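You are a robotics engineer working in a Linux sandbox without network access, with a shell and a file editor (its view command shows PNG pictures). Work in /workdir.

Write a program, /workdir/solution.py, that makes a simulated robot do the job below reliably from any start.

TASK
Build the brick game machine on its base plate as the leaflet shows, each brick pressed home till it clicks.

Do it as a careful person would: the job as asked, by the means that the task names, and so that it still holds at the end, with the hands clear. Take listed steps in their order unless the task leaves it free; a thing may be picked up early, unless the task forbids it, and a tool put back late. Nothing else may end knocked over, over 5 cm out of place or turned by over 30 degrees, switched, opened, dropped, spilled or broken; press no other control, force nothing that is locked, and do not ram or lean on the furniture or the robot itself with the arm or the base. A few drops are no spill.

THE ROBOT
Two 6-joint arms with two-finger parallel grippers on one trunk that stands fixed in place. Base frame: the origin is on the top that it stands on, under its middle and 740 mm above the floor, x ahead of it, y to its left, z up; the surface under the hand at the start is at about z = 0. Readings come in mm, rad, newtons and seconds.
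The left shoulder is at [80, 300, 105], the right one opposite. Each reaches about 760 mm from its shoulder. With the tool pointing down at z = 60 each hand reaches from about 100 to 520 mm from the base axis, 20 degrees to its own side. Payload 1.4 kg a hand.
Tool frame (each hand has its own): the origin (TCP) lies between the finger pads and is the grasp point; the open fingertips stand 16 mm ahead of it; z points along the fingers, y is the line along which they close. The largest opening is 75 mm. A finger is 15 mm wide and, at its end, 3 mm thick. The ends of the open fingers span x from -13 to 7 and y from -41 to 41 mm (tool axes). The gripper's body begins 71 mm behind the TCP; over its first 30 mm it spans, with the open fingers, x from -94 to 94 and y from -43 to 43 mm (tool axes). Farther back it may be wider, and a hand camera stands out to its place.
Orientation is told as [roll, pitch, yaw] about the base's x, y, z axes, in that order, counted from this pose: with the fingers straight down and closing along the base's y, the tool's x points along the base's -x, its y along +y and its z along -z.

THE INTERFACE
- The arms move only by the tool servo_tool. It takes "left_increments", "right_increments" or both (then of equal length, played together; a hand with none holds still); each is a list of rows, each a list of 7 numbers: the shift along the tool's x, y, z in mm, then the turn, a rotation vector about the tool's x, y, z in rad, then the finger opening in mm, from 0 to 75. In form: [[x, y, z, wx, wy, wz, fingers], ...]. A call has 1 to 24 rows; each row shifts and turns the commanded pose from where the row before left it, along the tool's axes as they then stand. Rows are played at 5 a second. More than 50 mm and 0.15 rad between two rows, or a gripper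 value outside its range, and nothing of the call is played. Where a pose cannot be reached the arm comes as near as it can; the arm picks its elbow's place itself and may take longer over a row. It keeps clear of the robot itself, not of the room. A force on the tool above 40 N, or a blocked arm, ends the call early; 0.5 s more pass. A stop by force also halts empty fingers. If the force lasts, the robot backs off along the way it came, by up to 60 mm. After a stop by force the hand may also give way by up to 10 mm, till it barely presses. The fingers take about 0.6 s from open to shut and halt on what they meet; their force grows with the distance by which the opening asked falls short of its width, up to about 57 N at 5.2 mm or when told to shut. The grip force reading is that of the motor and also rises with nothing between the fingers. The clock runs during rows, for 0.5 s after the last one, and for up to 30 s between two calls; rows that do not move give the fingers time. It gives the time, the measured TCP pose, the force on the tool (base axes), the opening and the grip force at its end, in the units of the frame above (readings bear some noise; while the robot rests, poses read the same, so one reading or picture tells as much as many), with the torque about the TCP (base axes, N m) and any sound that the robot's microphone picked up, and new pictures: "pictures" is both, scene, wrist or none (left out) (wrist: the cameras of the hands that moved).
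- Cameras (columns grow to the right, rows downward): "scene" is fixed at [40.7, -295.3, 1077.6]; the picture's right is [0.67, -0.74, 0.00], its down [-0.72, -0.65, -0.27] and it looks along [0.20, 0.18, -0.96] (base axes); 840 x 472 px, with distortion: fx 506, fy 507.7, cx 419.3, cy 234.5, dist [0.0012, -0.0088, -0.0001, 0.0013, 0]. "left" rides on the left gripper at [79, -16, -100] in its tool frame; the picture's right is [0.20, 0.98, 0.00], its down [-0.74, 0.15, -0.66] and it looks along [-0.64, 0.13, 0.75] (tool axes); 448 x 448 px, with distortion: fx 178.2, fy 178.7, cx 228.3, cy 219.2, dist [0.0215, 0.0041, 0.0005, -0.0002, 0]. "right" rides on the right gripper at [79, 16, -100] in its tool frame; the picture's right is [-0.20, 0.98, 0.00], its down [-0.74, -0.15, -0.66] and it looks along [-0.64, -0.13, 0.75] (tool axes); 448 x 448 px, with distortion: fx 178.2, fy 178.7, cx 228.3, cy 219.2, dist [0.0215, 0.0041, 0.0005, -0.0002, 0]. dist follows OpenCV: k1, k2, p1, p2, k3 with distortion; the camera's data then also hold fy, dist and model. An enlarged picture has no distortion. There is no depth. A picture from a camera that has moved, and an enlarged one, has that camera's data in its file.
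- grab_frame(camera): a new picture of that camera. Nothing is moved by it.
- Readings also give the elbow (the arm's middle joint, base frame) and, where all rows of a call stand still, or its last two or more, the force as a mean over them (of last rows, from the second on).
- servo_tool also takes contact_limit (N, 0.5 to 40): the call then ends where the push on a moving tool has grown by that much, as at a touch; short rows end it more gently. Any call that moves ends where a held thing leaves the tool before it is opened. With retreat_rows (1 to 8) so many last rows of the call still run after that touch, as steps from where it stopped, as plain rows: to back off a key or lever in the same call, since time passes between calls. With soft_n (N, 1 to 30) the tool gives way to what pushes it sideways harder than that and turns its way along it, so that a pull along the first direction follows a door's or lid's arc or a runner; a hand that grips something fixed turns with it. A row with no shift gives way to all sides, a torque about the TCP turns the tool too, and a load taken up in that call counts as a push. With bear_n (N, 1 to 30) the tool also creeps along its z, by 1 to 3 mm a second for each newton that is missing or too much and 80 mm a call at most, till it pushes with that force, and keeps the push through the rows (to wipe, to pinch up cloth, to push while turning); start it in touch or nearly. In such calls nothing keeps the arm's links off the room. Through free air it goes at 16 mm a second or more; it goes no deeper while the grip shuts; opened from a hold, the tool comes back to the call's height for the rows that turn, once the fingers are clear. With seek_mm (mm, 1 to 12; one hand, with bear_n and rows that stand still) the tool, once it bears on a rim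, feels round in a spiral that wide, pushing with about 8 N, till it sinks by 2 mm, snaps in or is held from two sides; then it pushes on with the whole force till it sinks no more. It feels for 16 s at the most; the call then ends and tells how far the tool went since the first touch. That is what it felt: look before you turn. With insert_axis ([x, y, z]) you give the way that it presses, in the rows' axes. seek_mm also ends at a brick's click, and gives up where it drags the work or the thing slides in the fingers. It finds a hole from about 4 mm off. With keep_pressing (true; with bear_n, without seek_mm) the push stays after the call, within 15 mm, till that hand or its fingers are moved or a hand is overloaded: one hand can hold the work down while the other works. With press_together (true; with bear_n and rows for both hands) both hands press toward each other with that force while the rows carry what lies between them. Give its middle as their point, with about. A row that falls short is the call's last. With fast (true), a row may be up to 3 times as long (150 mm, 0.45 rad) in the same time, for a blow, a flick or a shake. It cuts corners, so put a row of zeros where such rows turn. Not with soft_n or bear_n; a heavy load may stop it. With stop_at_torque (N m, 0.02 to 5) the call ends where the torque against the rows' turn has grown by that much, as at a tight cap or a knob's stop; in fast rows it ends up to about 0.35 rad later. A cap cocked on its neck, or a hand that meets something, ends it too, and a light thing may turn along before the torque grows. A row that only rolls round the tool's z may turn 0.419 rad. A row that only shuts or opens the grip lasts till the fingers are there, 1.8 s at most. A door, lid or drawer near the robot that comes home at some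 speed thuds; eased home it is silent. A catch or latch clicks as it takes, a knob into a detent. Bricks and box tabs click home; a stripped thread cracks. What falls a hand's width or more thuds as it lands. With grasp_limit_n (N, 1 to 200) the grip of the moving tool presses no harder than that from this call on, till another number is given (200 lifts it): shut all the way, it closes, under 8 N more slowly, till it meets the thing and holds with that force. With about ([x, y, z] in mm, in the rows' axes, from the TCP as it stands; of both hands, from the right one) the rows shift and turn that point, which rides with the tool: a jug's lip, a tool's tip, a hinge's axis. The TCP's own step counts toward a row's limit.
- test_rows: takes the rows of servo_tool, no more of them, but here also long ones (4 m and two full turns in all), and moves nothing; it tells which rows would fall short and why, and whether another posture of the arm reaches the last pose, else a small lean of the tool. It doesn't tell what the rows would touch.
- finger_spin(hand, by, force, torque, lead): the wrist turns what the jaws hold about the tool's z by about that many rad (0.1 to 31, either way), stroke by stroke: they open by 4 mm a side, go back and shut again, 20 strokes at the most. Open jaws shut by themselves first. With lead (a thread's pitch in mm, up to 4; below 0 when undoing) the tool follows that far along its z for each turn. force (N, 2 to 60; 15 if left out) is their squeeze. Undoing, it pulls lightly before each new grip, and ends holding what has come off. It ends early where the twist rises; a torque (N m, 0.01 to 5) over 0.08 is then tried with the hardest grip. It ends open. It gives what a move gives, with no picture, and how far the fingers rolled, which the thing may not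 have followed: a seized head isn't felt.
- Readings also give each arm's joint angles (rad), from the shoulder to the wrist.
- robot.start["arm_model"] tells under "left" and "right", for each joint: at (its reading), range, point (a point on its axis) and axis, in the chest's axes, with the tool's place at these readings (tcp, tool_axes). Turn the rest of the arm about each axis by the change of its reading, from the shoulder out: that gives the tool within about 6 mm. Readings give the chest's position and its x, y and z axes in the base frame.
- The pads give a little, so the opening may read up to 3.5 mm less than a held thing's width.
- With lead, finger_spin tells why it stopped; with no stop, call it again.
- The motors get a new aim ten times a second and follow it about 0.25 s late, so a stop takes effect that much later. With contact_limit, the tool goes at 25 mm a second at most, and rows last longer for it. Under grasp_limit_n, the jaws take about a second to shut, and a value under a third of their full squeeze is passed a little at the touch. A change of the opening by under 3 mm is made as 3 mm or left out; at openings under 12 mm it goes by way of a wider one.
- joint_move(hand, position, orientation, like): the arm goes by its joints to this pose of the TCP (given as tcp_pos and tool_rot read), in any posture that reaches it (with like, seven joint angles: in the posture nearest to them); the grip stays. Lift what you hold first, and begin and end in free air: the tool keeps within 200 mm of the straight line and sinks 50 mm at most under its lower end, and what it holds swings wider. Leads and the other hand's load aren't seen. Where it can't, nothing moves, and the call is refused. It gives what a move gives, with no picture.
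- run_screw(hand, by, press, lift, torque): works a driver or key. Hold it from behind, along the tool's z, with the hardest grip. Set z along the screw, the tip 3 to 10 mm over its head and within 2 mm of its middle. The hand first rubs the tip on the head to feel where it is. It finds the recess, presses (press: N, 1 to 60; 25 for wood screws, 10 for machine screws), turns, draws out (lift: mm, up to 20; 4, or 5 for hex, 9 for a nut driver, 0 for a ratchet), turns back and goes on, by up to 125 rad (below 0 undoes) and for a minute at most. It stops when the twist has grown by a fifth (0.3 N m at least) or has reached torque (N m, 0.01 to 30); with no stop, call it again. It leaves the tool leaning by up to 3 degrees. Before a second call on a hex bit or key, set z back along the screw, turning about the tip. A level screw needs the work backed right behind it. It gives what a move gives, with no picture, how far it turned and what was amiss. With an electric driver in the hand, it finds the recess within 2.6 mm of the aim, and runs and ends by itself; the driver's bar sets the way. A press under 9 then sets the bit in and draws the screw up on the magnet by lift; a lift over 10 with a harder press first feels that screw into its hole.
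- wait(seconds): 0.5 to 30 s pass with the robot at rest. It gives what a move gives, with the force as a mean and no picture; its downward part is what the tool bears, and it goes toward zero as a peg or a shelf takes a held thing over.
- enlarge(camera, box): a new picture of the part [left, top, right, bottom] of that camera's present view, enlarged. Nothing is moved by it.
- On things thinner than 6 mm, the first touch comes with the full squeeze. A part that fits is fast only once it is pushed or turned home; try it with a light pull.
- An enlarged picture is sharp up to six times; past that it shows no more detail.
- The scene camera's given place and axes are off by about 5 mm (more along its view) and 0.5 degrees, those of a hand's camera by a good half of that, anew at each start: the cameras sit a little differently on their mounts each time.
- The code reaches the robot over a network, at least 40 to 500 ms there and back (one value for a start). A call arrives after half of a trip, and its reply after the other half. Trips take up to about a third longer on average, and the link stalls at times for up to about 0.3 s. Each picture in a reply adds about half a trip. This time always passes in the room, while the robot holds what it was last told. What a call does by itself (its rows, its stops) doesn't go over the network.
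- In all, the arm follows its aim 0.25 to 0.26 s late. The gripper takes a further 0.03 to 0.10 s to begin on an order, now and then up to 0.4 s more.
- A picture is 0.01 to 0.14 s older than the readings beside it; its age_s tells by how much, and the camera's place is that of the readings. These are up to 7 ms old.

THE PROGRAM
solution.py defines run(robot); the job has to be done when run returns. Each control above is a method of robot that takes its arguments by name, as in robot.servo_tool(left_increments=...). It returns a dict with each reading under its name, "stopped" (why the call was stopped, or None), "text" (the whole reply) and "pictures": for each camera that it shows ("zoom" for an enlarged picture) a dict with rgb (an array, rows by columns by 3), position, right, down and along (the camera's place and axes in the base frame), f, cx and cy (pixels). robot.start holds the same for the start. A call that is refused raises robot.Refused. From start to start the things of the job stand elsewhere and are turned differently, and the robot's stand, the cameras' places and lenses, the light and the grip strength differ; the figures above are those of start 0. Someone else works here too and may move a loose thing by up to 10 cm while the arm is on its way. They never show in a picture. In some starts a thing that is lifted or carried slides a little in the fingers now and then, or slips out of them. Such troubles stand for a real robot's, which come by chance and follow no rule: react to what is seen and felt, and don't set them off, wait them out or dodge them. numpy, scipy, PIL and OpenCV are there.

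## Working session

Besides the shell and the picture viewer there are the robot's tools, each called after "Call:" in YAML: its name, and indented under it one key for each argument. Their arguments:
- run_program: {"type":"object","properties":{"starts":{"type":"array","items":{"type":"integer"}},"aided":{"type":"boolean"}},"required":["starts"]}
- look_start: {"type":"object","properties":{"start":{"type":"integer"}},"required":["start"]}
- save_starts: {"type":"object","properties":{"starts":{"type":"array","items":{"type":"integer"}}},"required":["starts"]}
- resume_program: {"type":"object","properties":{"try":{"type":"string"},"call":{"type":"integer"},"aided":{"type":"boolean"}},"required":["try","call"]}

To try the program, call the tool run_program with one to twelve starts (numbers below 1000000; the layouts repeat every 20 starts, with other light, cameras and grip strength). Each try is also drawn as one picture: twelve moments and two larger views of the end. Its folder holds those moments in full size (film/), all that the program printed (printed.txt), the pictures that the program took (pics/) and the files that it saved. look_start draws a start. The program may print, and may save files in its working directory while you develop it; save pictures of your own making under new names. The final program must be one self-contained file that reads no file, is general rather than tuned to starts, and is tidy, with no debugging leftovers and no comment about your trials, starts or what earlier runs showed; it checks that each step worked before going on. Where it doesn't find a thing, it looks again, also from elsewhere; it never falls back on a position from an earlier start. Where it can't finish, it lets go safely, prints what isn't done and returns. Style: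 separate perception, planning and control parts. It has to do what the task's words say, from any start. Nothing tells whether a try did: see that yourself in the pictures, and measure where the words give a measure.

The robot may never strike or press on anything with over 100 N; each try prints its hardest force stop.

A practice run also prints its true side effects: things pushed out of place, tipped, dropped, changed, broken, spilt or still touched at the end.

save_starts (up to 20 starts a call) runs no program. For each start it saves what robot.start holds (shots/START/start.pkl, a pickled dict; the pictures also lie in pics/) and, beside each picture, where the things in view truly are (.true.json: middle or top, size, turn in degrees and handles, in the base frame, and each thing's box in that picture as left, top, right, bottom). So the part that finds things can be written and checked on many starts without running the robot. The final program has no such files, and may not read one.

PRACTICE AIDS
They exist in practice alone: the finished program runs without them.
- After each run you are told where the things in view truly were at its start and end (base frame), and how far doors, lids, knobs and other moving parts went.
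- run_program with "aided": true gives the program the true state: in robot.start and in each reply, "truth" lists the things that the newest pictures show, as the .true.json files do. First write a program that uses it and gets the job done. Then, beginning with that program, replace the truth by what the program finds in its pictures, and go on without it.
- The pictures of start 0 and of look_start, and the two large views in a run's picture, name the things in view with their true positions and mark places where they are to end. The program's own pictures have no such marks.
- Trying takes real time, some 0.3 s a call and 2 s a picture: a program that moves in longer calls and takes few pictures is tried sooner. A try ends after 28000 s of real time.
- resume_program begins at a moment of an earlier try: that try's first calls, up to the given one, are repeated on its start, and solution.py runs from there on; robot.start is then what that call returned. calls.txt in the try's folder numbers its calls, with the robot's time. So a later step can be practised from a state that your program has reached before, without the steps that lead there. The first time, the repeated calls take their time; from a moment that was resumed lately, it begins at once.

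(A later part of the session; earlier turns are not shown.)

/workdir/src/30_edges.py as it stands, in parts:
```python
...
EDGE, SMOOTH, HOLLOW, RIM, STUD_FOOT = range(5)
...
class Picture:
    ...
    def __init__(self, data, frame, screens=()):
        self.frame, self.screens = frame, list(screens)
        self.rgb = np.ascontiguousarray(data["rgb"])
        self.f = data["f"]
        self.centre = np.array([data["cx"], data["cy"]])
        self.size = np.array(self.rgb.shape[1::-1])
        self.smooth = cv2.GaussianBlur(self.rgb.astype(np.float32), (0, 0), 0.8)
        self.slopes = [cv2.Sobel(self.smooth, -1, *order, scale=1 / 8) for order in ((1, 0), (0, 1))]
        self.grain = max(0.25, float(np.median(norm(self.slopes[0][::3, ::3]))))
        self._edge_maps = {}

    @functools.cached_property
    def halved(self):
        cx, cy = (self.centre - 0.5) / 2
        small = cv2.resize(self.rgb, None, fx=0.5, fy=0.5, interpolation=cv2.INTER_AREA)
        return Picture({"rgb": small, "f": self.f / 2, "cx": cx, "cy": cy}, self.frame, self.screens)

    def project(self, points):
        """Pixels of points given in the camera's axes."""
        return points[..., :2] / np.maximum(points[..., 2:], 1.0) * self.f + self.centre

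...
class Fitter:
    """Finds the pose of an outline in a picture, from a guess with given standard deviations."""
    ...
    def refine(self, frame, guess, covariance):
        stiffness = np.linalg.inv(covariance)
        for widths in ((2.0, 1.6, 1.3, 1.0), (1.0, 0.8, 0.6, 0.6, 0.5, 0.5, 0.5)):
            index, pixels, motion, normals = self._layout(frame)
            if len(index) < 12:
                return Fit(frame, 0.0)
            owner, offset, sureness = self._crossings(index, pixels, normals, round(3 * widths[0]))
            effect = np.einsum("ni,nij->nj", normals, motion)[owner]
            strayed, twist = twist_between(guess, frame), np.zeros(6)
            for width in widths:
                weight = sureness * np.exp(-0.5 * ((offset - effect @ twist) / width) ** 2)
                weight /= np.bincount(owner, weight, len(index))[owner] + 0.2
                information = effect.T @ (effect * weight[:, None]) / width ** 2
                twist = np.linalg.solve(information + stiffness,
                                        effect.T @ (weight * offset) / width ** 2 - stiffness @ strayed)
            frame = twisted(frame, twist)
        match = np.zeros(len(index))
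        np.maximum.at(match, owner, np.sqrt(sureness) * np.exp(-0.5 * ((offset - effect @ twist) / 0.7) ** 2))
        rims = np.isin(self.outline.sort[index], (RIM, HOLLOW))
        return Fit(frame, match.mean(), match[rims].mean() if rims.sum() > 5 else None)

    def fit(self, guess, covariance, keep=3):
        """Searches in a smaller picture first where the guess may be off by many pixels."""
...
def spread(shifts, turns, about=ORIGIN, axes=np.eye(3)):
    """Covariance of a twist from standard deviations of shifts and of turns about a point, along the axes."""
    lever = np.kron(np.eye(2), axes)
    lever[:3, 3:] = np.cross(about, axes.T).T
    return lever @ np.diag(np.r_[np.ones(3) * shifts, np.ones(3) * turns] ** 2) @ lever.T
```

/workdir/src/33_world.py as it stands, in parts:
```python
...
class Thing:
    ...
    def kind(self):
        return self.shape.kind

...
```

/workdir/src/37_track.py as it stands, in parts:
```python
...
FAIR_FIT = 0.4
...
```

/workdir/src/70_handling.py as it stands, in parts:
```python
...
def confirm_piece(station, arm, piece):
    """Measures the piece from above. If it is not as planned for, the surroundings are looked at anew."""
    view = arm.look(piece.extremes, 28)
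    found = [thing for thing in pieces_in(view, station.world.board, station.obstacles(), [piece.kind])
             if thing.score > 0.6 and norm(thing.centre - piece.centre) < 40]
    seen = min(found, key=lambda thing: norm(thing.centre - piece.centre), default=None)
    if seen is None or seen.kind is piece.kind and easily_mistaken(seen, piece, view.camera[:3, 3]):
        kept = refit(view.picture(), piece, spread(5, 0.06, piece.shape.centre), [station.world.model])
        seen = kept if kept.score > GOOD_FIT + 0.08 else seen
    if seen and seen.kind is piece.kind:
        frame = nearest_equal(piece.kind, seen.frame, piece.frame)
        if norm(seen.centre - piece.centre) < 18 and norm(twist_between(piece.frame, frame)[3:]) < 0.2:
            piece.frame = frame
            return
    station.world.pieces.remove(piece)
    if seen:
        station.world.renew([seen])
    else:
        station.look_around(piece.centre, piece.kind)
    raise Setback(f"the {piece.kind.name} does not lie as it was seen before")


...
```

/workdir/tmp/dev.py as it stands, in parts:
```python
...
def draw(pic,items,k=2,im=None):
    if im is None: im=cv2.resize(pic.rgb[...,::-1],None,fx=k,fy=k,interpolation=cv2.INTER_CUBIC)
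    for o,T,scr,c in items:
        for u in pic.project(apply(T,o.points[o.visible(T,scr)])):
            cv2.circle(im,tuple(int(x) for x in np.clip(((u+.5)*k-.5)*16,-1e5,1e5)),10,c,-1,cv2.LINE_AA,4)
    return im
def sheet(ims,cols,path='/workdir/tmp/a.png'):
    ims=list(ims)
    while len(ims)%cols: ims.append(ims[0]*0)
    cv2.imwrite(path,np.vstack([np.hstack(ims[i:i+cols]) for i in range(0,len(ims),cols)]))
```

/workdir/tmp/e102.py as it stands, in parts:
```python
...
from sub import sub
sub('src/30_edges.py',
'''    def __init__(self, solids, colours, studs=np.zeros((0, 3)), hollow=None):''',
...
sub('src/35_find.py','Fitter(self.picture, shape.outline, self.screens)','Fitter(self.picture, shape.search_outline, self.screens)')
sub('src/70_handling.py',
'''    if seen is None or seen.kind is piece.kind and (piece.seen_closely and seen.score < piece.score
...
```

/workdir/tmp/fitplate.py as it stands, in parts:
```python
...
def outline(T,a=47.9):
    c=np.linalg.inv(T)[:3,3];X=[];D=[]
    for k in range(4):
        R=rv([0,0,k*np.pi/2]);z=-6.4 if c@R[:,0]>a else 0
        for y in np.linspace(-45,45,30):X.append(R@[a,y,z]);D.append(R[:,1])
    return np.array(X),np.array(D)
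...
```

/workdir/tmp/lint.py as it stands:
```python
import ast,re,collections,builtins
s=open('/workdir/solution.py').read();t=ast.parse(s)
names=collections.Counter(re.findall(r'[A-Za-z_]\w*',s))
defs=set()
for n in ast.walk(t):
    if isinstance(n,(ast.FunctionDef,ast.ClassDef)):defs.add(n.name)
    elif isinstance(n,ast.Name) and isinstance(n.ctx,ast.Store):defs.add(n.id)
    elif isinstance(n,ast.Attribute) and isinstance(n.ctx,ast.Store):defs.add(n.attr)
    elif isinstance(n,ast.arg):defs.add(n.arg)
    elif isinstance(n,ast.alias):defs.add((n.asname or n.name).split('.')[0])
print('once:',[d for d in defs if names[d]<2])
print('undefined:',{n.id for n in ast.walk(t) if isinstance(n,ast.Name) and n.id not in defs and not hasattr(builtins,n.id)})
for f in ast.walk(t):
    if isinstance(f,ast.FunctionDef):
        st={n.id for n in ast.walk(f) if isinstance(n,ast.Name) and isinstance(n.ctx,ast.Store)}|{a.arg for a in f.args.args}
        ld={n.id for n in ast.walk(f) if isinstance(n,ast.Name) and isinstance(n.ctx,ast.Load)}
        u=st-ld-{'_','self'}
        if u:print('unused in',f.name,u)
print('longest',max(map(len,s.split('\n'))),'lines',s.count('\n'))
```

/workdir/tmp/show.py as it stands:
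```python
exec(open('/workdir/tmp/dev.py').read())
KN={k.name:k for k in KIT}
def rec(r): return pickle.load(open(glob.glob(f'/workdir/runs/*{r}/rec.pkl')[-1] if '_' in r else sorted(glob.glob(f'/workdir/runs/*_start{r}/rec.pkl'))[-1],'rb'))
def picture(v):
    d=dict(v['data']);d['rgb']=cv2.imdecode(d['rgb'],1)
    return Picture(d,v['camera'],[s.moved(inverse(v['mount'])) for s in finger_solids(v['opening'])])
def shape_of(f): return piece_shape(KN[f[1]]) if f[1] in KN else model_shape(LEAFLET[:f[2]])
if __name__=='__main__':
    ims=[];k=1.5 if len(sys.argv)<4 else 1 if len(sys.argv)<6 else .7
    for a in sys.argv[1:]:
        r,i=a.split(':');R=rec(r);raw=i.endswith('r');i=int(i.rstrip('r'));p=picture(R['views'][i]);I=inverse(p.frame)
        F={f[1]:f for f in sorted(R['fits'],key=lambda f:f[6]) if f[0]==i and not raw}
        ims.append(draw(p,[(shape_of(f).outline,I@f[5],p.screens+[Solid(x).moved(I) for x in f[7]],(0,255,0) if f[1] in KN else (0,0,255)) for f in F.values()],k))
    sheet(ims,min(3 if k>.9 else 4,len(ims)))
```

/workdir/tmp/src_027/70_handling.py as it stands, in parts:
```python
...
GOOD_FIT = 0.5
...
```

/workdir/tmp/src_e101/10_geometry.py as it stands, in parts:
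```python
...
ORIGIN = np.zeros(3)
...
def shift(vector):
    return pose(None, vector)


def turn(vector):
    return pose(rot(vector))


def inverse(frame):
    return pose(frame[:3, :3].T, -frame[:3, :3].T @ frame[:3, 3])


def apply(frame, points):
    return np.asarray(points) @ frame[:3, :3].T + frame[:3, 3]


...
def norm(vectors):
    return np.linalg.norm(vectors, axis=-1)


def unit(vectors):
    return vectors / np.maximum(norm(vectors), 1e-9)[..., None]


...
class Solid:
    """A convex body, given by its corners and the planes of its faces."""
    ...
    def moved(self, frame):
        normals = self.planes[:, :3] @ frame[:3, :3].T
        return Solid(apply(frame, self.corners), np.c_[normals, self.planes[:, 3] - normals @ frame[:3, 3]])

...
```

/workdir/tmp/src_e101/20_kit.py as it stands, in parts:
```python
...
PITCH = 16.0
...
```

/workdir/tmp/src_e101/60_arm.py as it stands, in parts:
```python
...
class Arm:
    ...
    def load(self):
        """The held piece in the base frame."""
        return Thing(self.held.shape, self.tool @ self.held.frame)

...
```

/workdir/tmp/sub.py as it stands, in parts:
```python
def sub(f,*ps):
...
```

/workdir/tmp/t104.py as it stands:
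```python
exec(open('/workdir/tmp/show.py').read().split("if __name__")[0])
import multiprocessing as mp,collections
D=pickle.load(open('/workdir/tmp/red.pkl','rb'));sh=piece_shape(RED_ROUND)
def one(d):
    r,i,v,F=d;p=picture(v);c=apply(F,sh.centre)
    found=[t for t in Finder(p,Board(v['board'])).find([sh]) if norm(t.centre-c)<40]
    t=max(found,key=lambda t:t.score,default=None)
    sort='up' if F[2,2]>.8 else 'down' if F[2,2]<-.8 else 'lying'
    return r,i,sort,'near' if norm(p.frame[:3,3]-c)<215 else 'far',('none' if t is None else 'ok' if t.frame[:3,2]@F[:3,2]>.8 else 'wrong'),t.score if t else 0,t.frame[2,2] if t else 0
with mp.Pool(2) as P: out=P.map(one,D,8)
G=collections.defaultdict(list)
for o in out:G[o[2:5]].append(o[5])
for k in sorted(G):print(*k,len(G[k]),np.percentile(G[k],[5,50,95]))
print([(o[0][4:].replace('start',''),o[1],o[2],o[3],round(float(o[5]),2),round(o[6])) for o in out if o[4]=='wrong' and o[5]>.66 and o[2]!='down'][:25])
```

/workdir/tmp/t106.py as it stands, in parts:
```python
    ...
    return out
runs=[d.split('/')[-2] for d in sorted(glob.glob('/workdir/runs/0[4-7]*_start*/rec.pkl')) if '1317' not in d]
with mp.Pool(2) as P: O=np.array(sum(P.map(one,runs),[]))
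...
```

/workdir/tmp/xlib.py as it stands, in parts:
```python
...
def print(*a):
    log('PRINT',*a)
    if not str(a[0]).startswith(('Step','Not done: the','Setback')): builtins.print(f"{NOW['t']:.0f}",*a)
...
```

View /workdir/tmp/a.png

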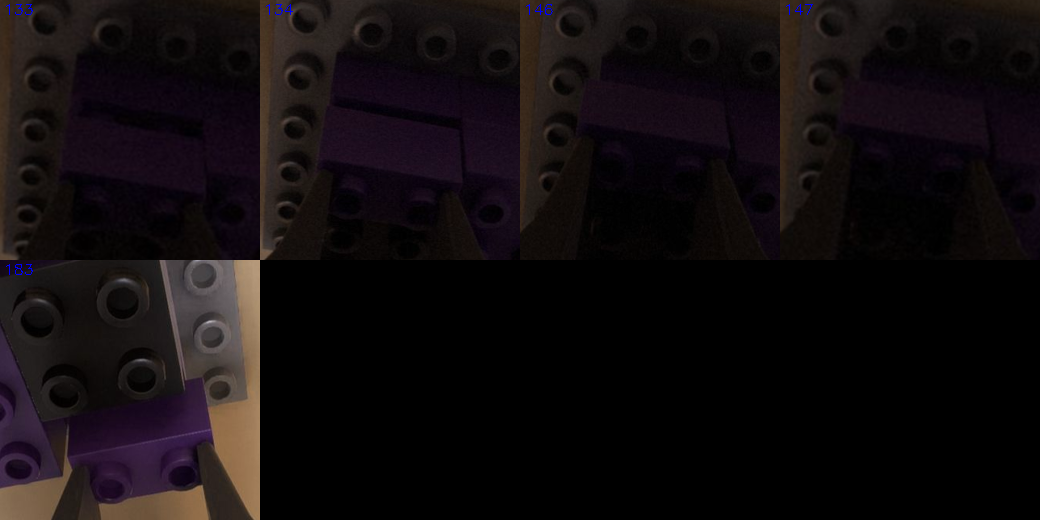

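```bash
cd /workdir && cat tmp/dev.py | head -30; grep -n "def look" -A32 src/60_arm.py; cat > tmp/t107.py <<'EOF'
exec(open('/workdir/tmp/show.py').read().split("if __name__")[0])
import multiprocessing as mp
def one(r):
    R=rec(r);out=[]
    best={}
    for f in R['fits']:
        if f[1] not in KN and f[6]>best.get(f[0],(0,)*7)[6]: best[f[0]]=f
    for vi,f in list(best.items())[::2]:
        p=picture(R['views'][vi])
        out.append((r,vi,p.grain,float(np.median(p.smooth.mean(2))),f[6],p.f/norm(p.frame[:3,3]-f[5][:3,3])))
    return out
runs=[d.split('/')[-2] for d in sorted(glob.glob('/workdir/runs/0[67]*_start*/rec.pkl'))]
with mp.Pool(2) as P: O=P.map(one,runs)
pickle.dump(O,open('/workdir/tmp/dark.pkl','wb'))
for o in O:
    if not o: continue
    a=np.array([x[2:] for x in o]);print(o[0][0],len(o),'grain',np.percentile(a[:,0],[5,50,95]),'light',np.percentile(a[:,1],[0,5,50]),'score',np.percentile(a[:,2],[0,5,50]),'px/mm',np.percentile(a[:,3],[50]))
EOF
time python3 tmp/t107.py
```

```text
import os;os.environ["OMP_NUM_THREADS"]=os.environ["OPENBLAS_NUM_THREADS"]="1"
import glob,sys,pickle,time
for _f in sorted(glob.glob('/workdir/src/[0-8]*.py')): exec(compile(open(_f).read(),_f,'exec'))
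np.set_printoptions(precision=2,suppress=True,linewidth=200)
def draw(pic,items,k=2,im=None):
    if im is None: im=cv2.resize(pic.rgb[...,::-1],None,fx=k,fy=k,interpolation=cv2.INTER_CUBIC)
    for o,T,scr,c in items:
        for u in pic.project(apply(T,o.points[o.visible(T,scr)])):
            cv2.circle(im,tuple(int(x) for x in np.clip(((u+.5)*k-.5)*16,-1e5,1e5)),10,c,-1,cv2.LINE_AA,4)
    return im
def sheet(ims,cols,path='/workdir/tmp/a.png'):
    ims=list(ims)
    while len(ims)%cols: ims.append(ims[0]*0)
    cv2.imwrite(path,np.vstack([np.hstack(ims[i:i+cols]) for i in range(0,len(ims),cols)]))
236:    def look(self, points, margin=12.0):
237-        """A view that shows the given points of the base frame."""
238-        seen = apply(inverse(self.tool @ self.calibration.mount), points)
239-        flat = seen[:, :2] / np.maximum(seen[:, 2:], 30)
240-        flat *= 1 + self.lens["dist"][0] * (flat ** 2).sum(1, keepdims=True)
241-        size = np.array(self.lens["rgb"].shape[1::-1])
242-        pixels = np.clip(flat * self.lens["f"] + [self.lens["cx"], self.lens["cy"]], 0, size)
243-        side = int(np.clip(np.ptp(pixels, axis=0).max() + 2 * margin, size.min() / 5, size.min()))
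244-        left, top = np.clip((pixels.min(0) + pixels.max(0) - side) / 2, 0, size - side).astype(int).tolist()
245-        return self.take([left, top, left + side, top + side])
246-
247-
248-def tolerances(across, height, tilt, yaw):
249-    return np.array([across, across, height, tilt, tilt, yaw])
250-
251-
252-def within_tolerance(error, factor=1.0):
253-    return max(norm(error[:2]), abs(error[2]), norm(error[3:5]), abs(error[5])) < factor
067_start1100 113 grain [1.19 1.27 1.39] light [34.02 36.98 52.93] score [0.48 0.51 0.61] px/mm [2.87]
067_start1102 103 grain [0.55 0.74 1.14] light [45.83 51.48 63.18] score [0.63 0.64 0.71] px/mm [2.85]
067_start1111 95 grain [1.03 1.11 1.22] light [45.84 49.58 64.67] score [0.58 0.62 0.71] px/mm [3.01]
067_start1115 106 grain [1.23 1.32 1.45] light [39.6  48.54 76.29] score [0.52 0.58 0.68] px/mm [2.99]
067_start1119 96 grain [0.95 1.08 1.33] light [44.26 46.72 63.73] score [0.59 0.62 0.73] px/mm [3.02]
067_start1200 92 grain [1.11 1.25 1.37] light [50.03 51.86 74.91] score [0.58 0.6  0.68] px/mm [2.85]
067_start1202 98 grain [0.63 0.82 1.02] light [40.89 44.99 58.32] score [0.31 0.66 0.73] px/mm [2.91]
067_start1211 105 grain [0.75 1.09 1.29] light [38.29 45.45 67.46] score [0.04 0.64 0.74] px/mm [2.89]
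067_start1213 105 grain [0.69 0.8  1.21] light [43.6  44.53 64.48] score [0.59 0.66 0.74] px/mm [2.96]
067_start1214 119 grain [0.7  0.75 0.83] light [27.87 31.72 41.67] score [0.58 0.6  0.69] px/mm [2.97]
067_start1215 96 grain [0.68 0.85 1.06] light [58.49 62.19 85.47] score [0.59 0.69 0.74] px/mm [3.07]
067_start1216 99 grain [0.7  0.91 1.28] light [43.66 47.39 66.34] score [0.54 0.59 0.68] px/mm [2.92]
068_start1211 14 grain [0.88 0.9  0.99] light [72.32 72.63 79.05] score [0.65 0.7  0.75] px/mm [2.3]
069_start1211 10 grain [0.9  1.07 1.26] light [72.64 72.8  97.46] score [0.66 0.69 0.74] px/mm [2.11]
070_start1301 97 grain [0.56 0.71 0.83] light [40.51 45.27 56.62] score [0.61 0.66 0.72] px/mm [2.84]
070_start1303 95 grain [1.01 1.14 1.3 ] light [38.35 44.51 65.56] score [0.61 0.63 0.73] px/mm [2.92]
070_start1304 112 grain [0.69 0.81 0.96] light [44.27 47.09 63.32] score [0.67 0.68 0.74] px/mm [2.91]
070_start1305 104 grain [0.76 0.83 0.93] light [38.56 43.4  61.5 ] score [0.66 0.67 0.72] px/mm [2.9]
070_start1306 99 grain [0.65 1.28 1.4 ] light [43.87 45.6  57.08] score [0.58 0.61 0.69] px/mm [2.87]
070_start1307 91 grain [0.67 0.79 1.14] light [47.3  51.26 68.35] score [0.64 0.65 0.77] px/mm [2.94]
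070_start1308 111 grain [0.89 0.97 1.07] light [42.64 49.66 64.8 ] score [0.62 0.66 0.74] px/mm [2.89]
070_start1309 187 grain [0.71 0.93 1.  ] light [16.82 24.37 40.64] score [0.17 0.48 0.57] px/mm [2.4]
070_start1310 95 grain [0.68 1.09 1.27] light [41.29 46.6  67.63] score [0.6  0.63 0.7 ] px/mm [3.]
070_start1312 98 grain [0.7  0.85 1.31] light [43.93 49.54 65.75] score [0.6  0.61 0.7 ] px/mm [3.13]
070_start1317 187 grain [1.14 1.22 1.33] light [33.98 36.52 45.93] score [0.39 0.41 0.64] px/mm [3.91]
070_start1318 102 grain [0.67 0.83 0.99] light [45.61 51.4  70.68] score [0.63 0.64 0.72] px/mm [2.96]
real	0m14.343s
user	0m25.382s
sys	0m2.040s
```

```bash
cd /workdir && grep -n "imencode\|fits" tmp/xlib.py; cat > tmp/t108.py <<'EOF'
exec(open('/workdir/tmp/show.py').read().split("if __name__")[0])
import multiprocessing as mp
def blurred(p,s):
    p.smooth=cv2.GaussianBlur(p.rgb.astype(np.float32),(0,0),s)
    p.slopes=[cv2.Sobel(p.smooth,-1,*o,scale=1/8) for o in((1,0),(0,1))]
    p.grain=max(.25,float(np.median(norm(p.slopes[0][::3,::3]))));p._edge_maps={}
    return p
SG=(.8,1.1,1.4,1.8)
def one(a):
    r,lo,hi=a
    R=rec(r);out=[];rng=np.random.default_rng(0)
    best={}
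    for f in R['fits']:
        k=f[0],f[1] in KN
        if f[6]>best.get(k,(0,)*7)[6]: best[k]=f
    n=0
    for (vi,isp),f in best.items():
        if (vi,False) not in best or best[vi,False][6]<.42 or vi%3: continue
        p=picture(R['views'][vi]);q=p.grain/np.median(p.smooth.mean(2))
        if not lo<q<hi: continue
        n+=1
        if n>50:break
        I=inverse(p.frame);sh=shape_of(f);scr=p.screens+[Solid(x).moved(I) for x in f[7]]
        ang=rng.uniform(0,6.3);wrong=f[5]@shift([30*np.cos(ang),30*np.sin(ang),0])@turn(Z*rng.uniform(.2,.6)) if not isp else f[5]@shift([10*np.cos(ang),10*np.sin(ang),0])@turn(Z*.4)
        row=[]
        for s in SG:
            p=blurred(picture(R['views'][vi]),s);F=Fitter(p,sh.outline,scr)
            x=F.fit(I@f[3],f[4]);w=F.fit(I@wrong,f[4]);w2=F.fit(I@f[5]@shift(PITCH*X),spread(.5,.002))
            c=apply(I@best.get((vi,True),f)[5],ORIGIN);d=apply(x.frame@inverse(I@f[5]),c)-c
            row.append([x.score,w.score,w2.score,d@unit(c),norm(np.cross(d,unit(c)))])
        out.append((isp,row))
    return out
J=[('070_start1309',.028,1),('067_start1100',.027,1),('067_start1115',.02,1),('070_start1307',0,.013)]
with mp.Pool(2) as P: O=P.map(one,J)
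for j,o in zip(J,O):
  for isp in(False,True):
    a=np.array([x[1] for x in o if x[0]==isp]);print(j,'piece' if isp else 'model',len(a))
    for i,s in enumerate(SG): print('  ',s,'right',np.percentile(a[:,i,0],[0,10,50]),'wrong',np.percentile(a[:,i,1],[50,100]),'pitch',np.percentile(a[:,i,2],[50,100]),'depth',np.percentile(a[:,i,3],[5,50,95]),'lat',np.percentile(a[:,i,4],[50,95]))
EOF
time python3 tmp/t108.py
```

```text
4:LOGF=open('dev.txt','w');REC=dict(pulses=[],views=[],fits=[]);NOW=dict(t=0,call=0,pic=0)
34:    v=o(a,area);d=dict(v.data);d['rgb']=cv2.imencode('.jpg',d['rgb'],[cv2.IMWRITE_JPEG_QUALITY,97,cv2.IMWRITE_JPEG_SAMPLING_FACTOR,cv2.IMWRITE_JPEG_SAMPLING_FACTOR_444])[1]
46:    r=o(p,t,c,f);REC['fits'].append((len(REC['views'])-1,t.kind.name,len(t.shape.parts),t.frame.copy(),c,r.frame.copy(),r.score,[x.extremes for x in f]));return r
66:    n=len(REC['pulses']);o(a,p,g,m);log('  grasp err',twist_between(p.frame@g.tool,a.tool)*DEG,'pulses',len(REC['pulses'])-n,f"s{REC['fits'][-1][6]:.2f}")
127:            old=v['data']['rgb'];v['data']['rgb']=cv2.imencode('.jpg',cv2.imdecode(old,1),[cv2.IMWRITE_JPEG_QUALITY,80])[1];size-=len(old)-len(v['data']['rgb'])
('070_start1309', 0.028, 1) model 38
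   0.8 right [0.42 0.45 0.47] wrong [0.11 0.14] pitch [0.27 0.61] depth [-0.05 -0.    0.04] lat [0.01 0.02]
   1.1 right [0.43 0.45 0.47] wrong [0.09 0.13] pitch [0.27 0.62] depth [-0.07 -0.01  0.05] lat [0.01 0.03]
   1.4 right [0.42 0.45 0.47] wrong [0.08 0.12] pitch [0.26 0.62] depth [-0.12 -0.02  0.07] lat [0.02 0.06]
   1.8 right [0.42 0.44 0.46] wrong [0.07 0.12] pitch [0.25 0.59] depth [-0.17 -0.05  0.06] lat [0.04 0.09]
('070_start1309', 0.028, 1) piece 12
   0.8 right [0.43 0.44 0.53] wrong [0.12 0.26] pitch [0.36 0.45] depth [-0.13 -0.03  0.36] lat [0.03 0.16]
   1.1 right [0.44 0.45 0.54] wrong [0.12 0.25] pitch [0.36 0.43] depth [-0.16 -0.03  0.35] lat [0.05 0.15]
   1.4 right [0.44 0.45 0.53] wrong [0.1  0.26] pitch [0.36 0.4 ] depth [-0.13 -0.05  0.36] lat [0.06 0.17]
   1.8 right [0.42 0.45 0.52] wrong [0.09 0.26] pitch [0.34 0.39] depth [-0.16 -0.07  0.37] lat [0.07 0.18]
('067_start1100', 0.027, 1) model 24
   0.8 right [0.48 0.5  0.57] wrong [0.1  0.18] pitch [0.29 0.45] depth [-0.03 -0.    0.02] lat [0.   0.01]
   1.1 right [0.48 0.49 0.56] wrong [0.08 0.16] pitch [0.29 0.45] depth [-0.02  0.    0.03] lat [0.01 0.03]
   1.4 right [0.47 0.48 0.54] wrong [0.07 0.15] pitch [0.27 0.43] depth [-0.05  0.    0.1 ] lat [0.01 0.04]
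   1.8 right [0.45 0.46 0.51] wrong [0.06 0.13] pitch [0.26 0.4 ] depth [-0.09  0.02  0.17] lat [0.02 0.04]
('067_start1100', 0.027, 1) piece 21
   0.8 right [0.45 0.48 0.59] wrong [0.14 0.23] pitch [0.37 0.53] depth [-0.07  0.    0.31] lat [0.02 0.11]
   1.1 right [0.44 0.48 0.58] wrong [0.12 0.24] pitch [0.36 0.54] depth [-0.11 -0.01  0.33] lat [0.03 0.15]
   1.4 right [0.43 0.45 0.55] wrong [0.11 0.16] pitch [0.35 0.54] depth [-0.27 -0.    0.3 ] lat [0.05 0.17]
   1.8 right [0.41 0.42 0.51] wrong [0.1  0.17] pitch [0.33 0.54] depth [-0.45 -0.07  0.34] lat [0.08 0.2 ]
('067_start1115', 0.02, 1) model 25
   0.8 right [0.57 0.59 0.68] wrong [0.1  0.15] pitch [0.4  0.57] depth [-0.01 -0.    0.01] lat [0.   0.01]
   1.1 right [0.57 0.58 0.67] wrong [0.09 0.13] pitch [0.39 0.57] depth [-0.03 -0.02 -0.  ] lat [0.01 0.02]
   1.4 right [0.55 0.57 0.65] wrong [0.08 0.12] pitch [0.37 0.56] depth [-0.07 -0.04 -0.01] lat [0.01 0.04]
   1.8 right [0.53 0.54 0.61] wrong [0.07 0.11] pitch [0.34 0.53] depth [-0.12 -0.05 -0.  ] lat [0.03 0.07]
('067_start1115', 0.02, 1) piece 25
   0.8 right [0.53 0.55 0.66] wrong [0.14 0.42] pitch [0.3  0.58] depth [-0.11  0.    0.19] lat [0.   0.13]
   1.1 right [0.52 0.54 0.66] wrong [0.13 0.4 ] pitch [0.29 0.6 ] depth [-0.18  0.    0.7 ] lat [0.02 0.2 ]
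   1.4 right [0.5  0.52 0.64] wrong [0.12 0.38] pitch [0.28 0.6 ] depth [-0.27 -0.03  0.63] lat [0.03 0.47]
   1.8 right [0.45 0.48 0.62] wrong [0.11 0.33] pitch [0.26 0.59] depth [-0.51 -0.07  0.35] lat [0.05 0.5 ]
('070_start1307', 0, 0.013) model 25
   0.8 right [0.66 0.7  0.78] wrong [0.1  0.16] pitch [0.46 0.71] depth [-0.    0.    0.01] lat [0.   0.01]
   1.1 right [0.64 0.67 0.75] wrong [0.09 0.15] pitch [0.43 0.7 ] depth [-0.04 -0.02 -0.  ] lat [0.01 0.03]
   1.4 right [0.6  0.63 0.71] wrong [0.09 0.14] pitch [0.41 0.67] depth [-0.09 -0.04  0.01] lat [0.02 0.05]
   1.8 right [0.55 0.57 0.67] wrong [0.08 0.12] pitch [0.38 0.64] depth [-0.13 -0.07  0.05] lat [0.03 0.08]
('070_start1307', 0, 0.013) piece 25
   0.8 right [0.57 0.61 0.71] wrong [0.13 0.25] pitch [0.49 0.61] depth [-0.08  0.01  0.47] lat [0.01 0.14]
   1.1 right [0.54 0.58 0.68] wrong [0.12 0.23] pitch [0.48 0.59] depth [-0.21 -0.01  0.51] lat [0.03 0.17]
   1.4 right [0.52 0.56 0.65] wrong [0.11 0.24] pitch [0.45 0.56] depth [-0.23  0.    0.63] lat [0.05 0.17]
   1.8 right [0.49 0.53 0.58] wrong [0.09 0.19] pitch [0.39 0.52] depth [-0.26 -0.03  1.24] lat [0.08 0.16]
real	1m49.665s
user	3m8.267s
sys	0m5.767s
```

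```bash
cd /workdir && cat > tmp/t109.py <<'EOF'
import pickle,numpy as np
np.set_printoptions(precision=2,suppress=True)
a=np.array([x[2:] for o in pickle.load(open('tmp/dark.pkl','rb')) for x in o]);a=a[a[:,2]>.35]
q=a[:,0]/a[:,1]
for lo,hi in zip([0,.01,.014,.018,.022,.026,.03,.034,.038,.044],[.01,.014,.018,.022,.026,.03,.034,.038,.044,1]):
    m=(q>lo)&(q<=hi);print(lo,hi,m.sum(),np.percentile(a[m,2],[2,10,50,90]))
EOF
python3 tmp/t109.py; sed -n '292,345p' runs/070_start1309/dev.txt | sed -e 's/  */ /g' -e 's/\[ /[/g' -e 's/ miss//' | cut -c1-200; python3 tmp/show.py 070_start1309:94 070_start1309:95r 070_start1309:98r 070_start1309:102r 070_start1309:285r 070_start1309:288r 070_start1309:291r
```

```text
0 0.01 397 [0.6  0.66 0.73 0.81]
0.01 0.014 761 [0.62 0.67 0.73 0.8 ]
0.014 0.018 623 [0.58 0.63 0.71 0.77]
0.018 0.022 371 [0.58 0.61 0.69 0.76]
0.022 0.026 242 [0.51 0.53 0.64 0.72]
0.026 0.03 131 [0.41 0.51 0.62 0.7 ]
0.03 0.034 71 [0.4  0.45 0.57 0.69]
0.034 0.038 19 [0.48 0.5  0.59 0.68]
0.038 0.044 9 [0.46 0.47 0.48 0.58]
0.044 1 2 [0.45 0.45 0.48 0.52]
[1380 c1048 v284] PRINT Step 7: the black 2x4 plate is on
[1380 c1048 v284] PICK #12 white 1x2 plate [133. -134. 5.] y105 t1 s0.90 left own 31 cost 5.5 facing 1 pitch -0.30 studs True skew 0.00 None
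[1389 c1052 v285] found []
[1389 c1052 v285] look_around
[1399 c1056 v286] found ['teal 2x4 brick [313. -172. 19.] y155 t0 s0.80']
[1408 c1059 v287] found ['black 2x2 brick [135. -130. 17.] y98 t90 s0.42', 'white 1x2 plate [136. -132. 6.] y105 t0 s0.93']
[1408 c1059 v287] PRINT Setback: the white 1x2 plate does not lie as it was seen before
[1408 c1059 v287] PICK #12 white 1x2 plate [136. -132. 6.] y105 t0 s0.93 left own 33 cost 6.2 facing 1 pitch -0.30 studs True skew 0.00 None
[1423 c1065 v288] found []
[1423 c1065 v288] look_around
[1433 c1069 v289] found ['teal 2x4 brick [313. -172. 20.] y155 t0 s0.79']
[1442 c1072 v290] found ['white 1x2 plate [136. -132. 6.] y105 t0 s0.94']
[1442 c1072 v290] PRINT Setback: the white 1x2 plate does not lie as it was seen before
[1442 c1072 v290] PICK #12 white 1x2 plate [136. -132. 6.] y105 t0 s0.94 left own 33 cost 9.2 facing 1 pitch -0.30 studs True skew 0.00 None
[1457 c1078 v291] found []
[1457 c1078 v291] look_around
[1467 c1082 v292] found ['black 2x2 brick [135. -133. 13.] y105 t88 s0.49', 'teal 2x4 brick [313. -172. 19.] y155 t0 s0.81', 'white 1x2 plate [132. -133. 4.] y105 t1 s0.93']
[1467 c1082 v292] PRINT Setback: the white 1x2 plate does not lie as it was seen before
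[1473 c1087 v292] allows True
[1473 c1087 v292] PICK #12 white 1x2 plate [132. -133. 5.] y105 t1 s0.93 left own 12 cost 10.2 facing 3 pitch -0.15 studs True skew 0.00 None
[1478 c1089 v293] found ['white 1x2 plate [136. -136. 11.] y104 t1 s0.50']
[1488 c1099 v295] grasp err [1.48 1.36 0.7 0.57 0.64 1.22] pulses 2 s0.49
[1492 c1103 v296] held 24.0 0.51 [-0.23 -1.74 -0.17 0.84 1.65 -0.16]
[1496 c1105 v297] appro 0 [-0.53 2.11 34.98 -0.3 -0.68 0.77] 0.63 0.58 F [-5.9 5.6 -3.3] W [323.7 -21.2 80. ] [0.9 -0.1] d0.0
[1502 c1111 v298] land 0 [-1.61 -1.29 7.88 0.45 -0.47 -0.15] 0.58 0.53 F [-2.8 3.1 -0.7] W [323.3 -20.4 80.2] [0.8 -0.3] d-0.1
[1503 c1112 v298] HEARD pop | ['nudge', '<lambda>']
[1503 c1114 v300] obser 0 [-1.14 2.54 5.74 1.23 -0.56 -0.17] 0.63 0.53 F [1.5 -1.5 0.1] W [323.1 -20.3 80.5] [0.7 0.5] d-0.5
[1503 c1114 v300] land 0 [-1.14 2.54 5.74 1.23 -0.56 -0.17] 0.63 0.53 F [1.5 -1.5 0.1] W [323.1 -20.3 80.5] [0.7 0.5] d-0.5
[1505 c1117 v302] obser 0 [-0.9 4.09 8.1 -0.34 -0.63 0.13] 0.65 0.52 F [0.5 0.1 -0.1] W [322.9 -20.7 80.8] [0.7 0.3] d-0.3
[1505 c1117 v302] land 0 [-0.9 4.09 8.1 -0.34 -0.63 0.13] 0.65 0.52 F [0.5 0.1 -0.1] W [322.9 -20.7 80.8] [0.7 0.3] d-0.3
[1507 c1120 v304] obser 0 [-0.52 0.37 8.35 -1.06 -0.8 -0.22] 0.66 0.53 F [0. -0.6 0.4] W [322.5 -21. 80.6] [0.7 0.5] d-0.1
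[1507 c1120 v304] land 0 [-0.52 0.37 8.35 -1.06 -0.8 -0.22] 0.66 0.53 F [0. -0.6 0.4] W [322.5 -21. 80.6] [0.7 0.5] d-0.1
[1509 c1123 v306] obser 0 [-0.51 -0.05 8.29 -1.19 -0.95 -0.17] 0.67 0.53 F [-1. 0.7 -1.1] W [322.8 -20.7 80.7] [0.7 0.5] d-0.1
[1509 c1123 v306] land 0 [-0.51 -0.05 8.29 -1.19 -0.95 -0.17] 0.67 0.53 F [-1. 0.7 -1.1] W [322.8 -20.7 80.7] [0.7 0.5] d-0.1
[1513 c1128 v308] obser 0 [-0.21 0.14 5.12 -0.58 -0.85 -0.18] 0.66 0.52 F [-1.8 3. -1. ] W [322.4 -20.6 80.3] [0.6 0.4] d-0.2
[1513 c1128 v308] land 0 [-0.21 0.14 5.12 -0.58 -0.85 -0.18] 0.66 0.52 F [-1.8 3. -1. ] W [322.4 -20.6 80.3] [0.6 0.4] d-0.2
[1517 c1132 v310] obser 3.5 [-0.48 0.31 4.81 -1.04 -1.1 -0.11] 0.63 0.53 F [-2. 2.9 -0.1] W [322.8 -20.4 80.1] [0.7 0.2] d-0.1
[1517 c1132 v310] push 0 [-0.48 0.31 4.81 -1.04 -1.1 -0.11] 0.63 0.53 F [-2. 2.9 -0.1] W [322.8 -20.4 80.1] [0.7 0.2] d-0.1
[1526 c1141 v313] comes 5.0 [-0.49 0.06 8.86 -1.3 -1.24 -0.05] 0.63 0.54 F [2. -2.5 -2.4] W [322.7 -20.6 80.8] [0.7 0.4] d0.1
[1526 c1141 v313] PRINT Setback: the model is not where it was
[1545 c1156 v314] found []
[1545 c1156 v314] look_around
[1550 c1158 v315] found ['red round brick [133. 147. 9.] y-4 t1 s0.73']
[1558 c1161 v316] found ['white 1x2 plate [147. 1. 10.] y0 t2 s0.76', 'red round brick [134. 142. 12.] y3 t1 s0.77']
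[1558 c1161 v316] find_model
[1580 c1170 v318] inspect_model
[1614 c1187 v321] tip 4.0 F [-4.9 -4.8 3.6] [0.2 -24.8 74.5]
[1616 c1188 v321] tip 9.0 F [-3.5 -5.2 9.6] [0.4 -24.9 73.9]
[1618 c1189 v321] HEARD click | ['press_with_fingertips', 'press']
[1618 c1189 v321] tip 14.0 F [-4.1 -3.4 12.6] [0.7 -24.7 72.7]
[1620 c1190 v321] tip 19.0 F [-4.1 -3.9 18.8] [1. -25.5 71.9]
[1625 c1195 v321] FINGERTIP black 2x4 plate [-0. -24. 74.] True
[1625 c1195 v321] inspect_model
[1629 c1197 v322] PICK #12 white 1x2 plate [147. 1. 10.] y0 t2 s0.76 right own 61 cost 4.9 facing 1 pitch -0.15 studs True skew 0.00 None
```

View /workdir/tmp/a.png

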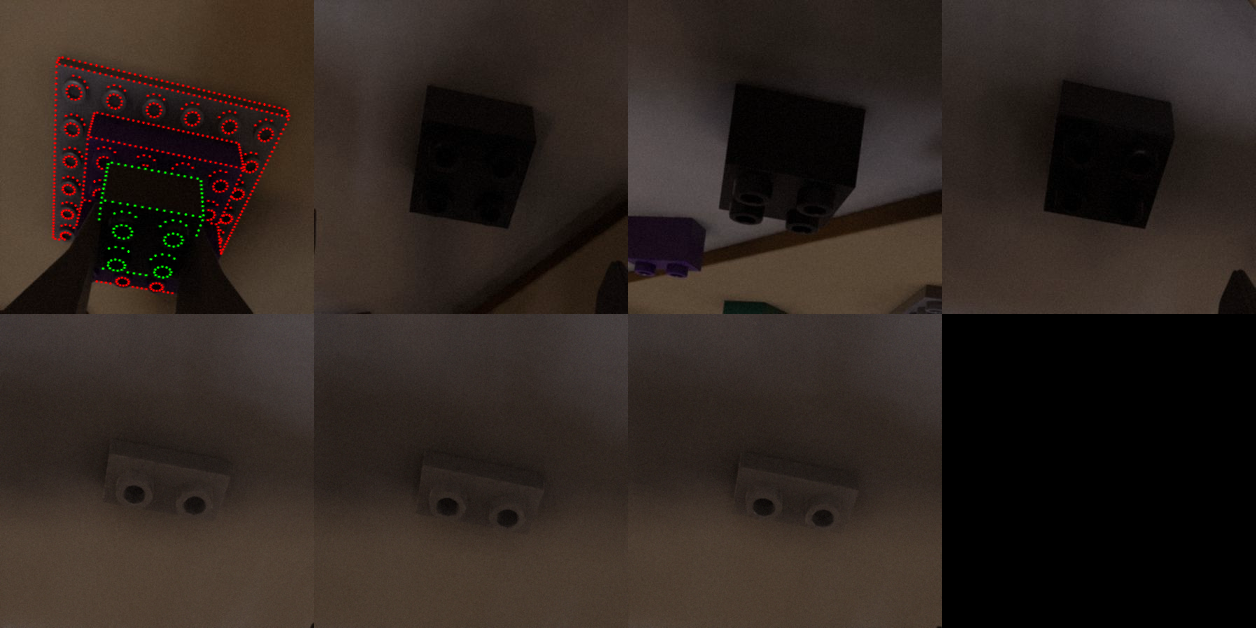

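```bash
cd /workdir && cat > tmp/t110.py <<'EOF'
exec(open('/workdir/tmp/show.py').read().split("if __name__")[0])
import multiprocessing as mp
def one(r):
    try:R=rec(r)
    except Exception: return []
    out=[]
    for f in R['fits']:
        if f[1] in KN and abs(f[4][3,3]-.0036)<1e-6 and abs(f[4][5,5]-.0036)<1e-6 and 24.9<f[4][2,2]<25.3 and f[6]<.6:
            p=picture(R['views'][f[0]]);I=inverse(p.frame)
            im=draw(p,[(shape_of(f).outline,I@f[5],p.screens,(0,255,0))],1)
            u=p.project(apply(I@f[5],shape_of(f).centre));im=cv2.resize(cv2.getRectSubPix(im,(260,260),tuple(map(float,u))),(200,200),interpolation=cv2.INTER_AREA)
            cv2.putText(im,f"{r[:3]}_{r[9:]}:{f[0]} {f[6]:.2f}",(2,12),0,.42,(0,255,255))
            out.append((f[6],r,f[0],f[1],im))
    return out
runs=[d.split('/')[-2] for d in sorted(glob.glob('/workdir/runs/0[4-7]*_start*/rec.pkl'))]
with mp.Pool(2) as P: O=sorted(sum(P.map(one,runs),[]),key=lambda o:-o[0])
print(len(runs),len(O),[round(o[0],2) for o in O])
sheet([o[4] for o in O[:24]],6)
EOF
time python3 tmp/t110.py
```

```text
81 50 [np.float64(0.59), np.float64(0.59), np.float64(0.56), np.float64(0.56), np.float64(0.55), np.float64(0.54), np.float64(0.54), np.float64(0.53), np.float64(0.53), np.float64(0.53), np.float64(0.53), np.float64(0.52), np.float64(0.51), np.float64(0.51), np.float64(0.51), np.float64(0.51), np.float64(0.51), np.float64(0.5), np.float64(0.49), np.float64(0.46), np.float64(0.45), np.float64(0.45), np.float64(0.44), np.float64(0.4), np.float64(0.37), np.float64(0.34), np.float64(0.32), np.float64(0.3), np.float64(0.28), np.float64(0.2), np.float64(0.16), np.float64(0.13), np.float64(0.12), np.float64(0.12), np.float64(0.12), np.float64(0.12), np.float64(0.11), np.float64(0.1), np.float64(0.1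), np.float64(0.09), np.float64(0.09), np.float64(0.08), np.float64(0.07), np.float64(0.07), np.float64(0.07), np.float64(0.06), np.float64(0.06), np.float64(0.06), np.float64(0.06), np.float64(0.05)]
real	0m2.854s
user	0m2.434s
sys	0m1.584s
```

View /workdir/tmp/a.png

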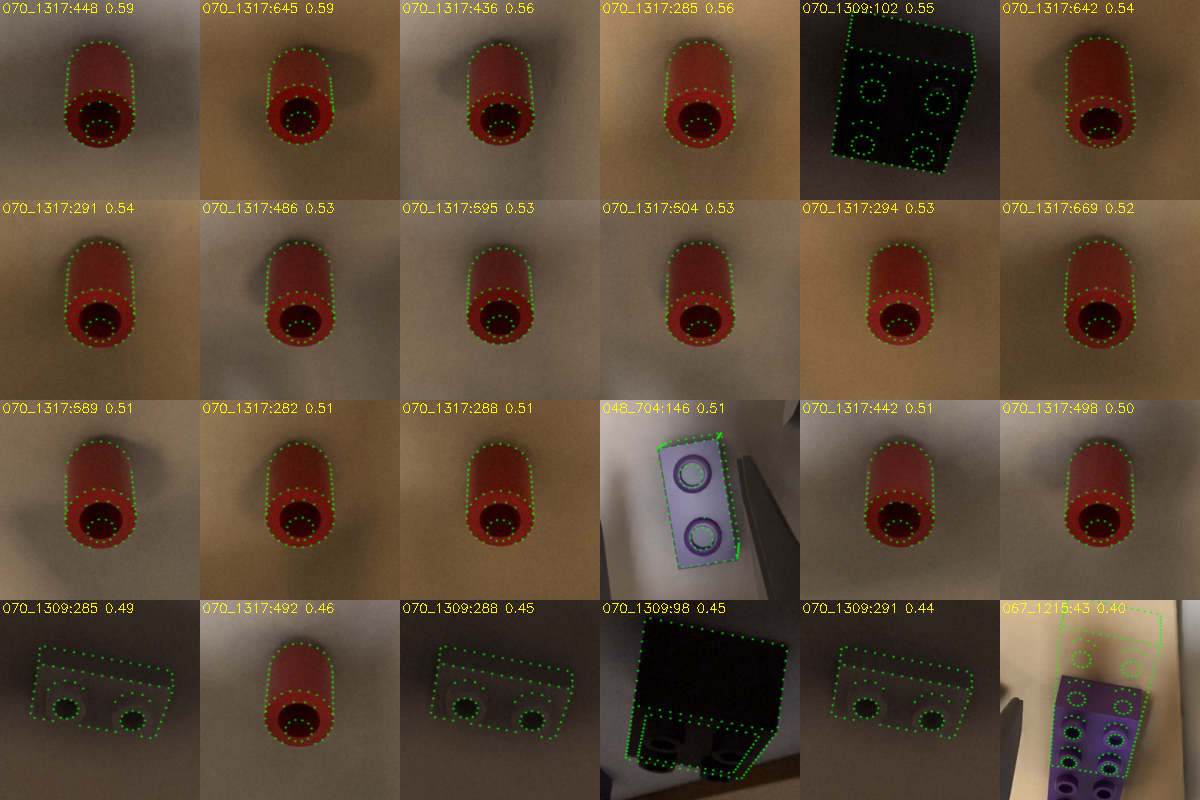

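```bash
cd /workdir && cat > tmp/e103.py <<'EOF'
import sys; sys.path.insert(0,'tmp')
from sub import sub
sub('src/30_edges.py',
'''        self._edge_maps = {}

    @functools''','''        self._edge_maps = {}

    @functools.cached_property
    def clarity(self):
        """The share of the usual edges that still show if the picture is dim and grainy."""
        return float(np.clip(1.15 - 10 * self.grain / max(np.median(self.smooth[::3, ::3].mean(2)), 1), 0.72, 1))

    @functools''',
'''        rims = np.isin(self.outline.sort[index], (RIM, HOLLOW))
''','''        match /= self.picture.clarity
        rims = np.isin(self.outline.sort[index], (RIM, HOLLOW))
''')
sub('src/70_handling.py',
'''        seen = kept if kept.score > GOOD_FIT + 0.08 else seen
''','''        faint = seen is None and piece.kind.colour in ("black", "white") and piece.frame[2, 2] > 0.9
        seen = kept if kept.score > (FAIR_FIT + 0.04 if faint else GOOD_FIT + 0.08) else seen
''')
EOF
python3 tmp/e103.py && cat > tmp/t111.py <<'EOF'
exec(open('/workdir/tmp/show.py').read().split("if __name__")[0])
for r in('070_start1309','067_start1100','070_start1317','067_start1115'):
    R=rec(r);best={}
    for f in R['fits']:
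        k=f[0],f[1] in KN
        if f[6]>best.get(k,(0,)*7)[6]: best[k]=f
    o=[(k[1],f[6],f[6]/picture(R['views'][k[0]]).clarity,k[0]) for k,f in best.items() if f[6]<.56]
    for isp in(False,True):
        a=np.array([x[1:] for x in o if x[0]==isp]).reshape(-1,3)
        print(r,isp,'n',len(a),'below .5',(a[:,:2]<.5).sum(0),'below .4',(a[:,:2]<.4).sum(0),[(int(x[2]),round(float(x[1]),2)) for x in a if x[1]<(.42 if isp else .5)][:14])
EOF
python3 tmp/t111.py; python3 tmp/t104.py
```

```text
070_start1309 False n 177 below .5 [84  3] below .4 [3 1] [(161, 0.5), (562, 0.2), (566, 0.49)]
070_start1309 True n 133 below .5 [53 16] below .4 [1 1] [(94, 0.29)]
067_start1100 False n 47 below .5 [8 0] below .4 [0 0] []
067_start1100 True n 46 below .5 [16  5] below .4 [1 1] [(110, 0.07)]
070_start1317 False n 66 below .5 [38 14] below .4 [6 0] [(356, 0.48), (358, 0.49), (360, 0.46), (362, 0.47), (364, 0.47), (366, 0.48), (368, 0.47), (370, 0.47), (372, 0.47), (374, 0.46), (376, 0.46), (420, 0.47), (427, 0.49), (581, 0.49)]
070_start1317 True n 161 below .5 [12  3] below .4 [0 0] []
067_start1115 False n 9 below .5 [0 0] below .4 [0 0] []
067_start1115 True n 38 below .5 [6 5] below .4 [1 1] [(186, 0.2)]
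down far none 1 [0. 0. 0.]
down far ok 9 [0.77 0.77 0.79]
down near ok 9 [0.7  0.74 0.78]
lying far none 4 [0. 0. 0.]
lying far ok 71 [0.66 0.74 0.86]
lying far wrong 3 [0.23 0.4  0.5 ]
lying near none 2 [0. 0. 0.]
lying near ok 99 [0.73 0.81 0.9 ]
lying near wrong 4 [0.49 0.65 0.85]
up far none 29 [0. 0. 0.]
up far ok 228 [0.62 0.79 0.87]
up far wrong 4 [0.66 0.79 0.87]
up near none 1 [0. 0. 0.]
up near ok 249 [0.69 0.78 0.84]
[('405', 19, 'up', 'far', 0.72, -1), ('417', 253, 'lying', 'near', 0.88, 0), ('417', 256, 'lying', 'near', 0.69, 0), ('501', 6, 'up', 'far', 0.87, -1), ('1301', 6, 'up', 'far', 0.86, -1)]
```

```bash
cd /workdir && cat src/[0-8]*.py > solution.py && python3 tmp/lint.py; wc -l solution.py; rm -rf tmp/src_e103; cp -r src tmp/src_e103; df -h /workdir | tail -1
```

```text
once: []
undefined: {'trouble'}
longest 131 lines 2801
2801 solution.py
/dev/vda        252G   19G   63G  23% /
```

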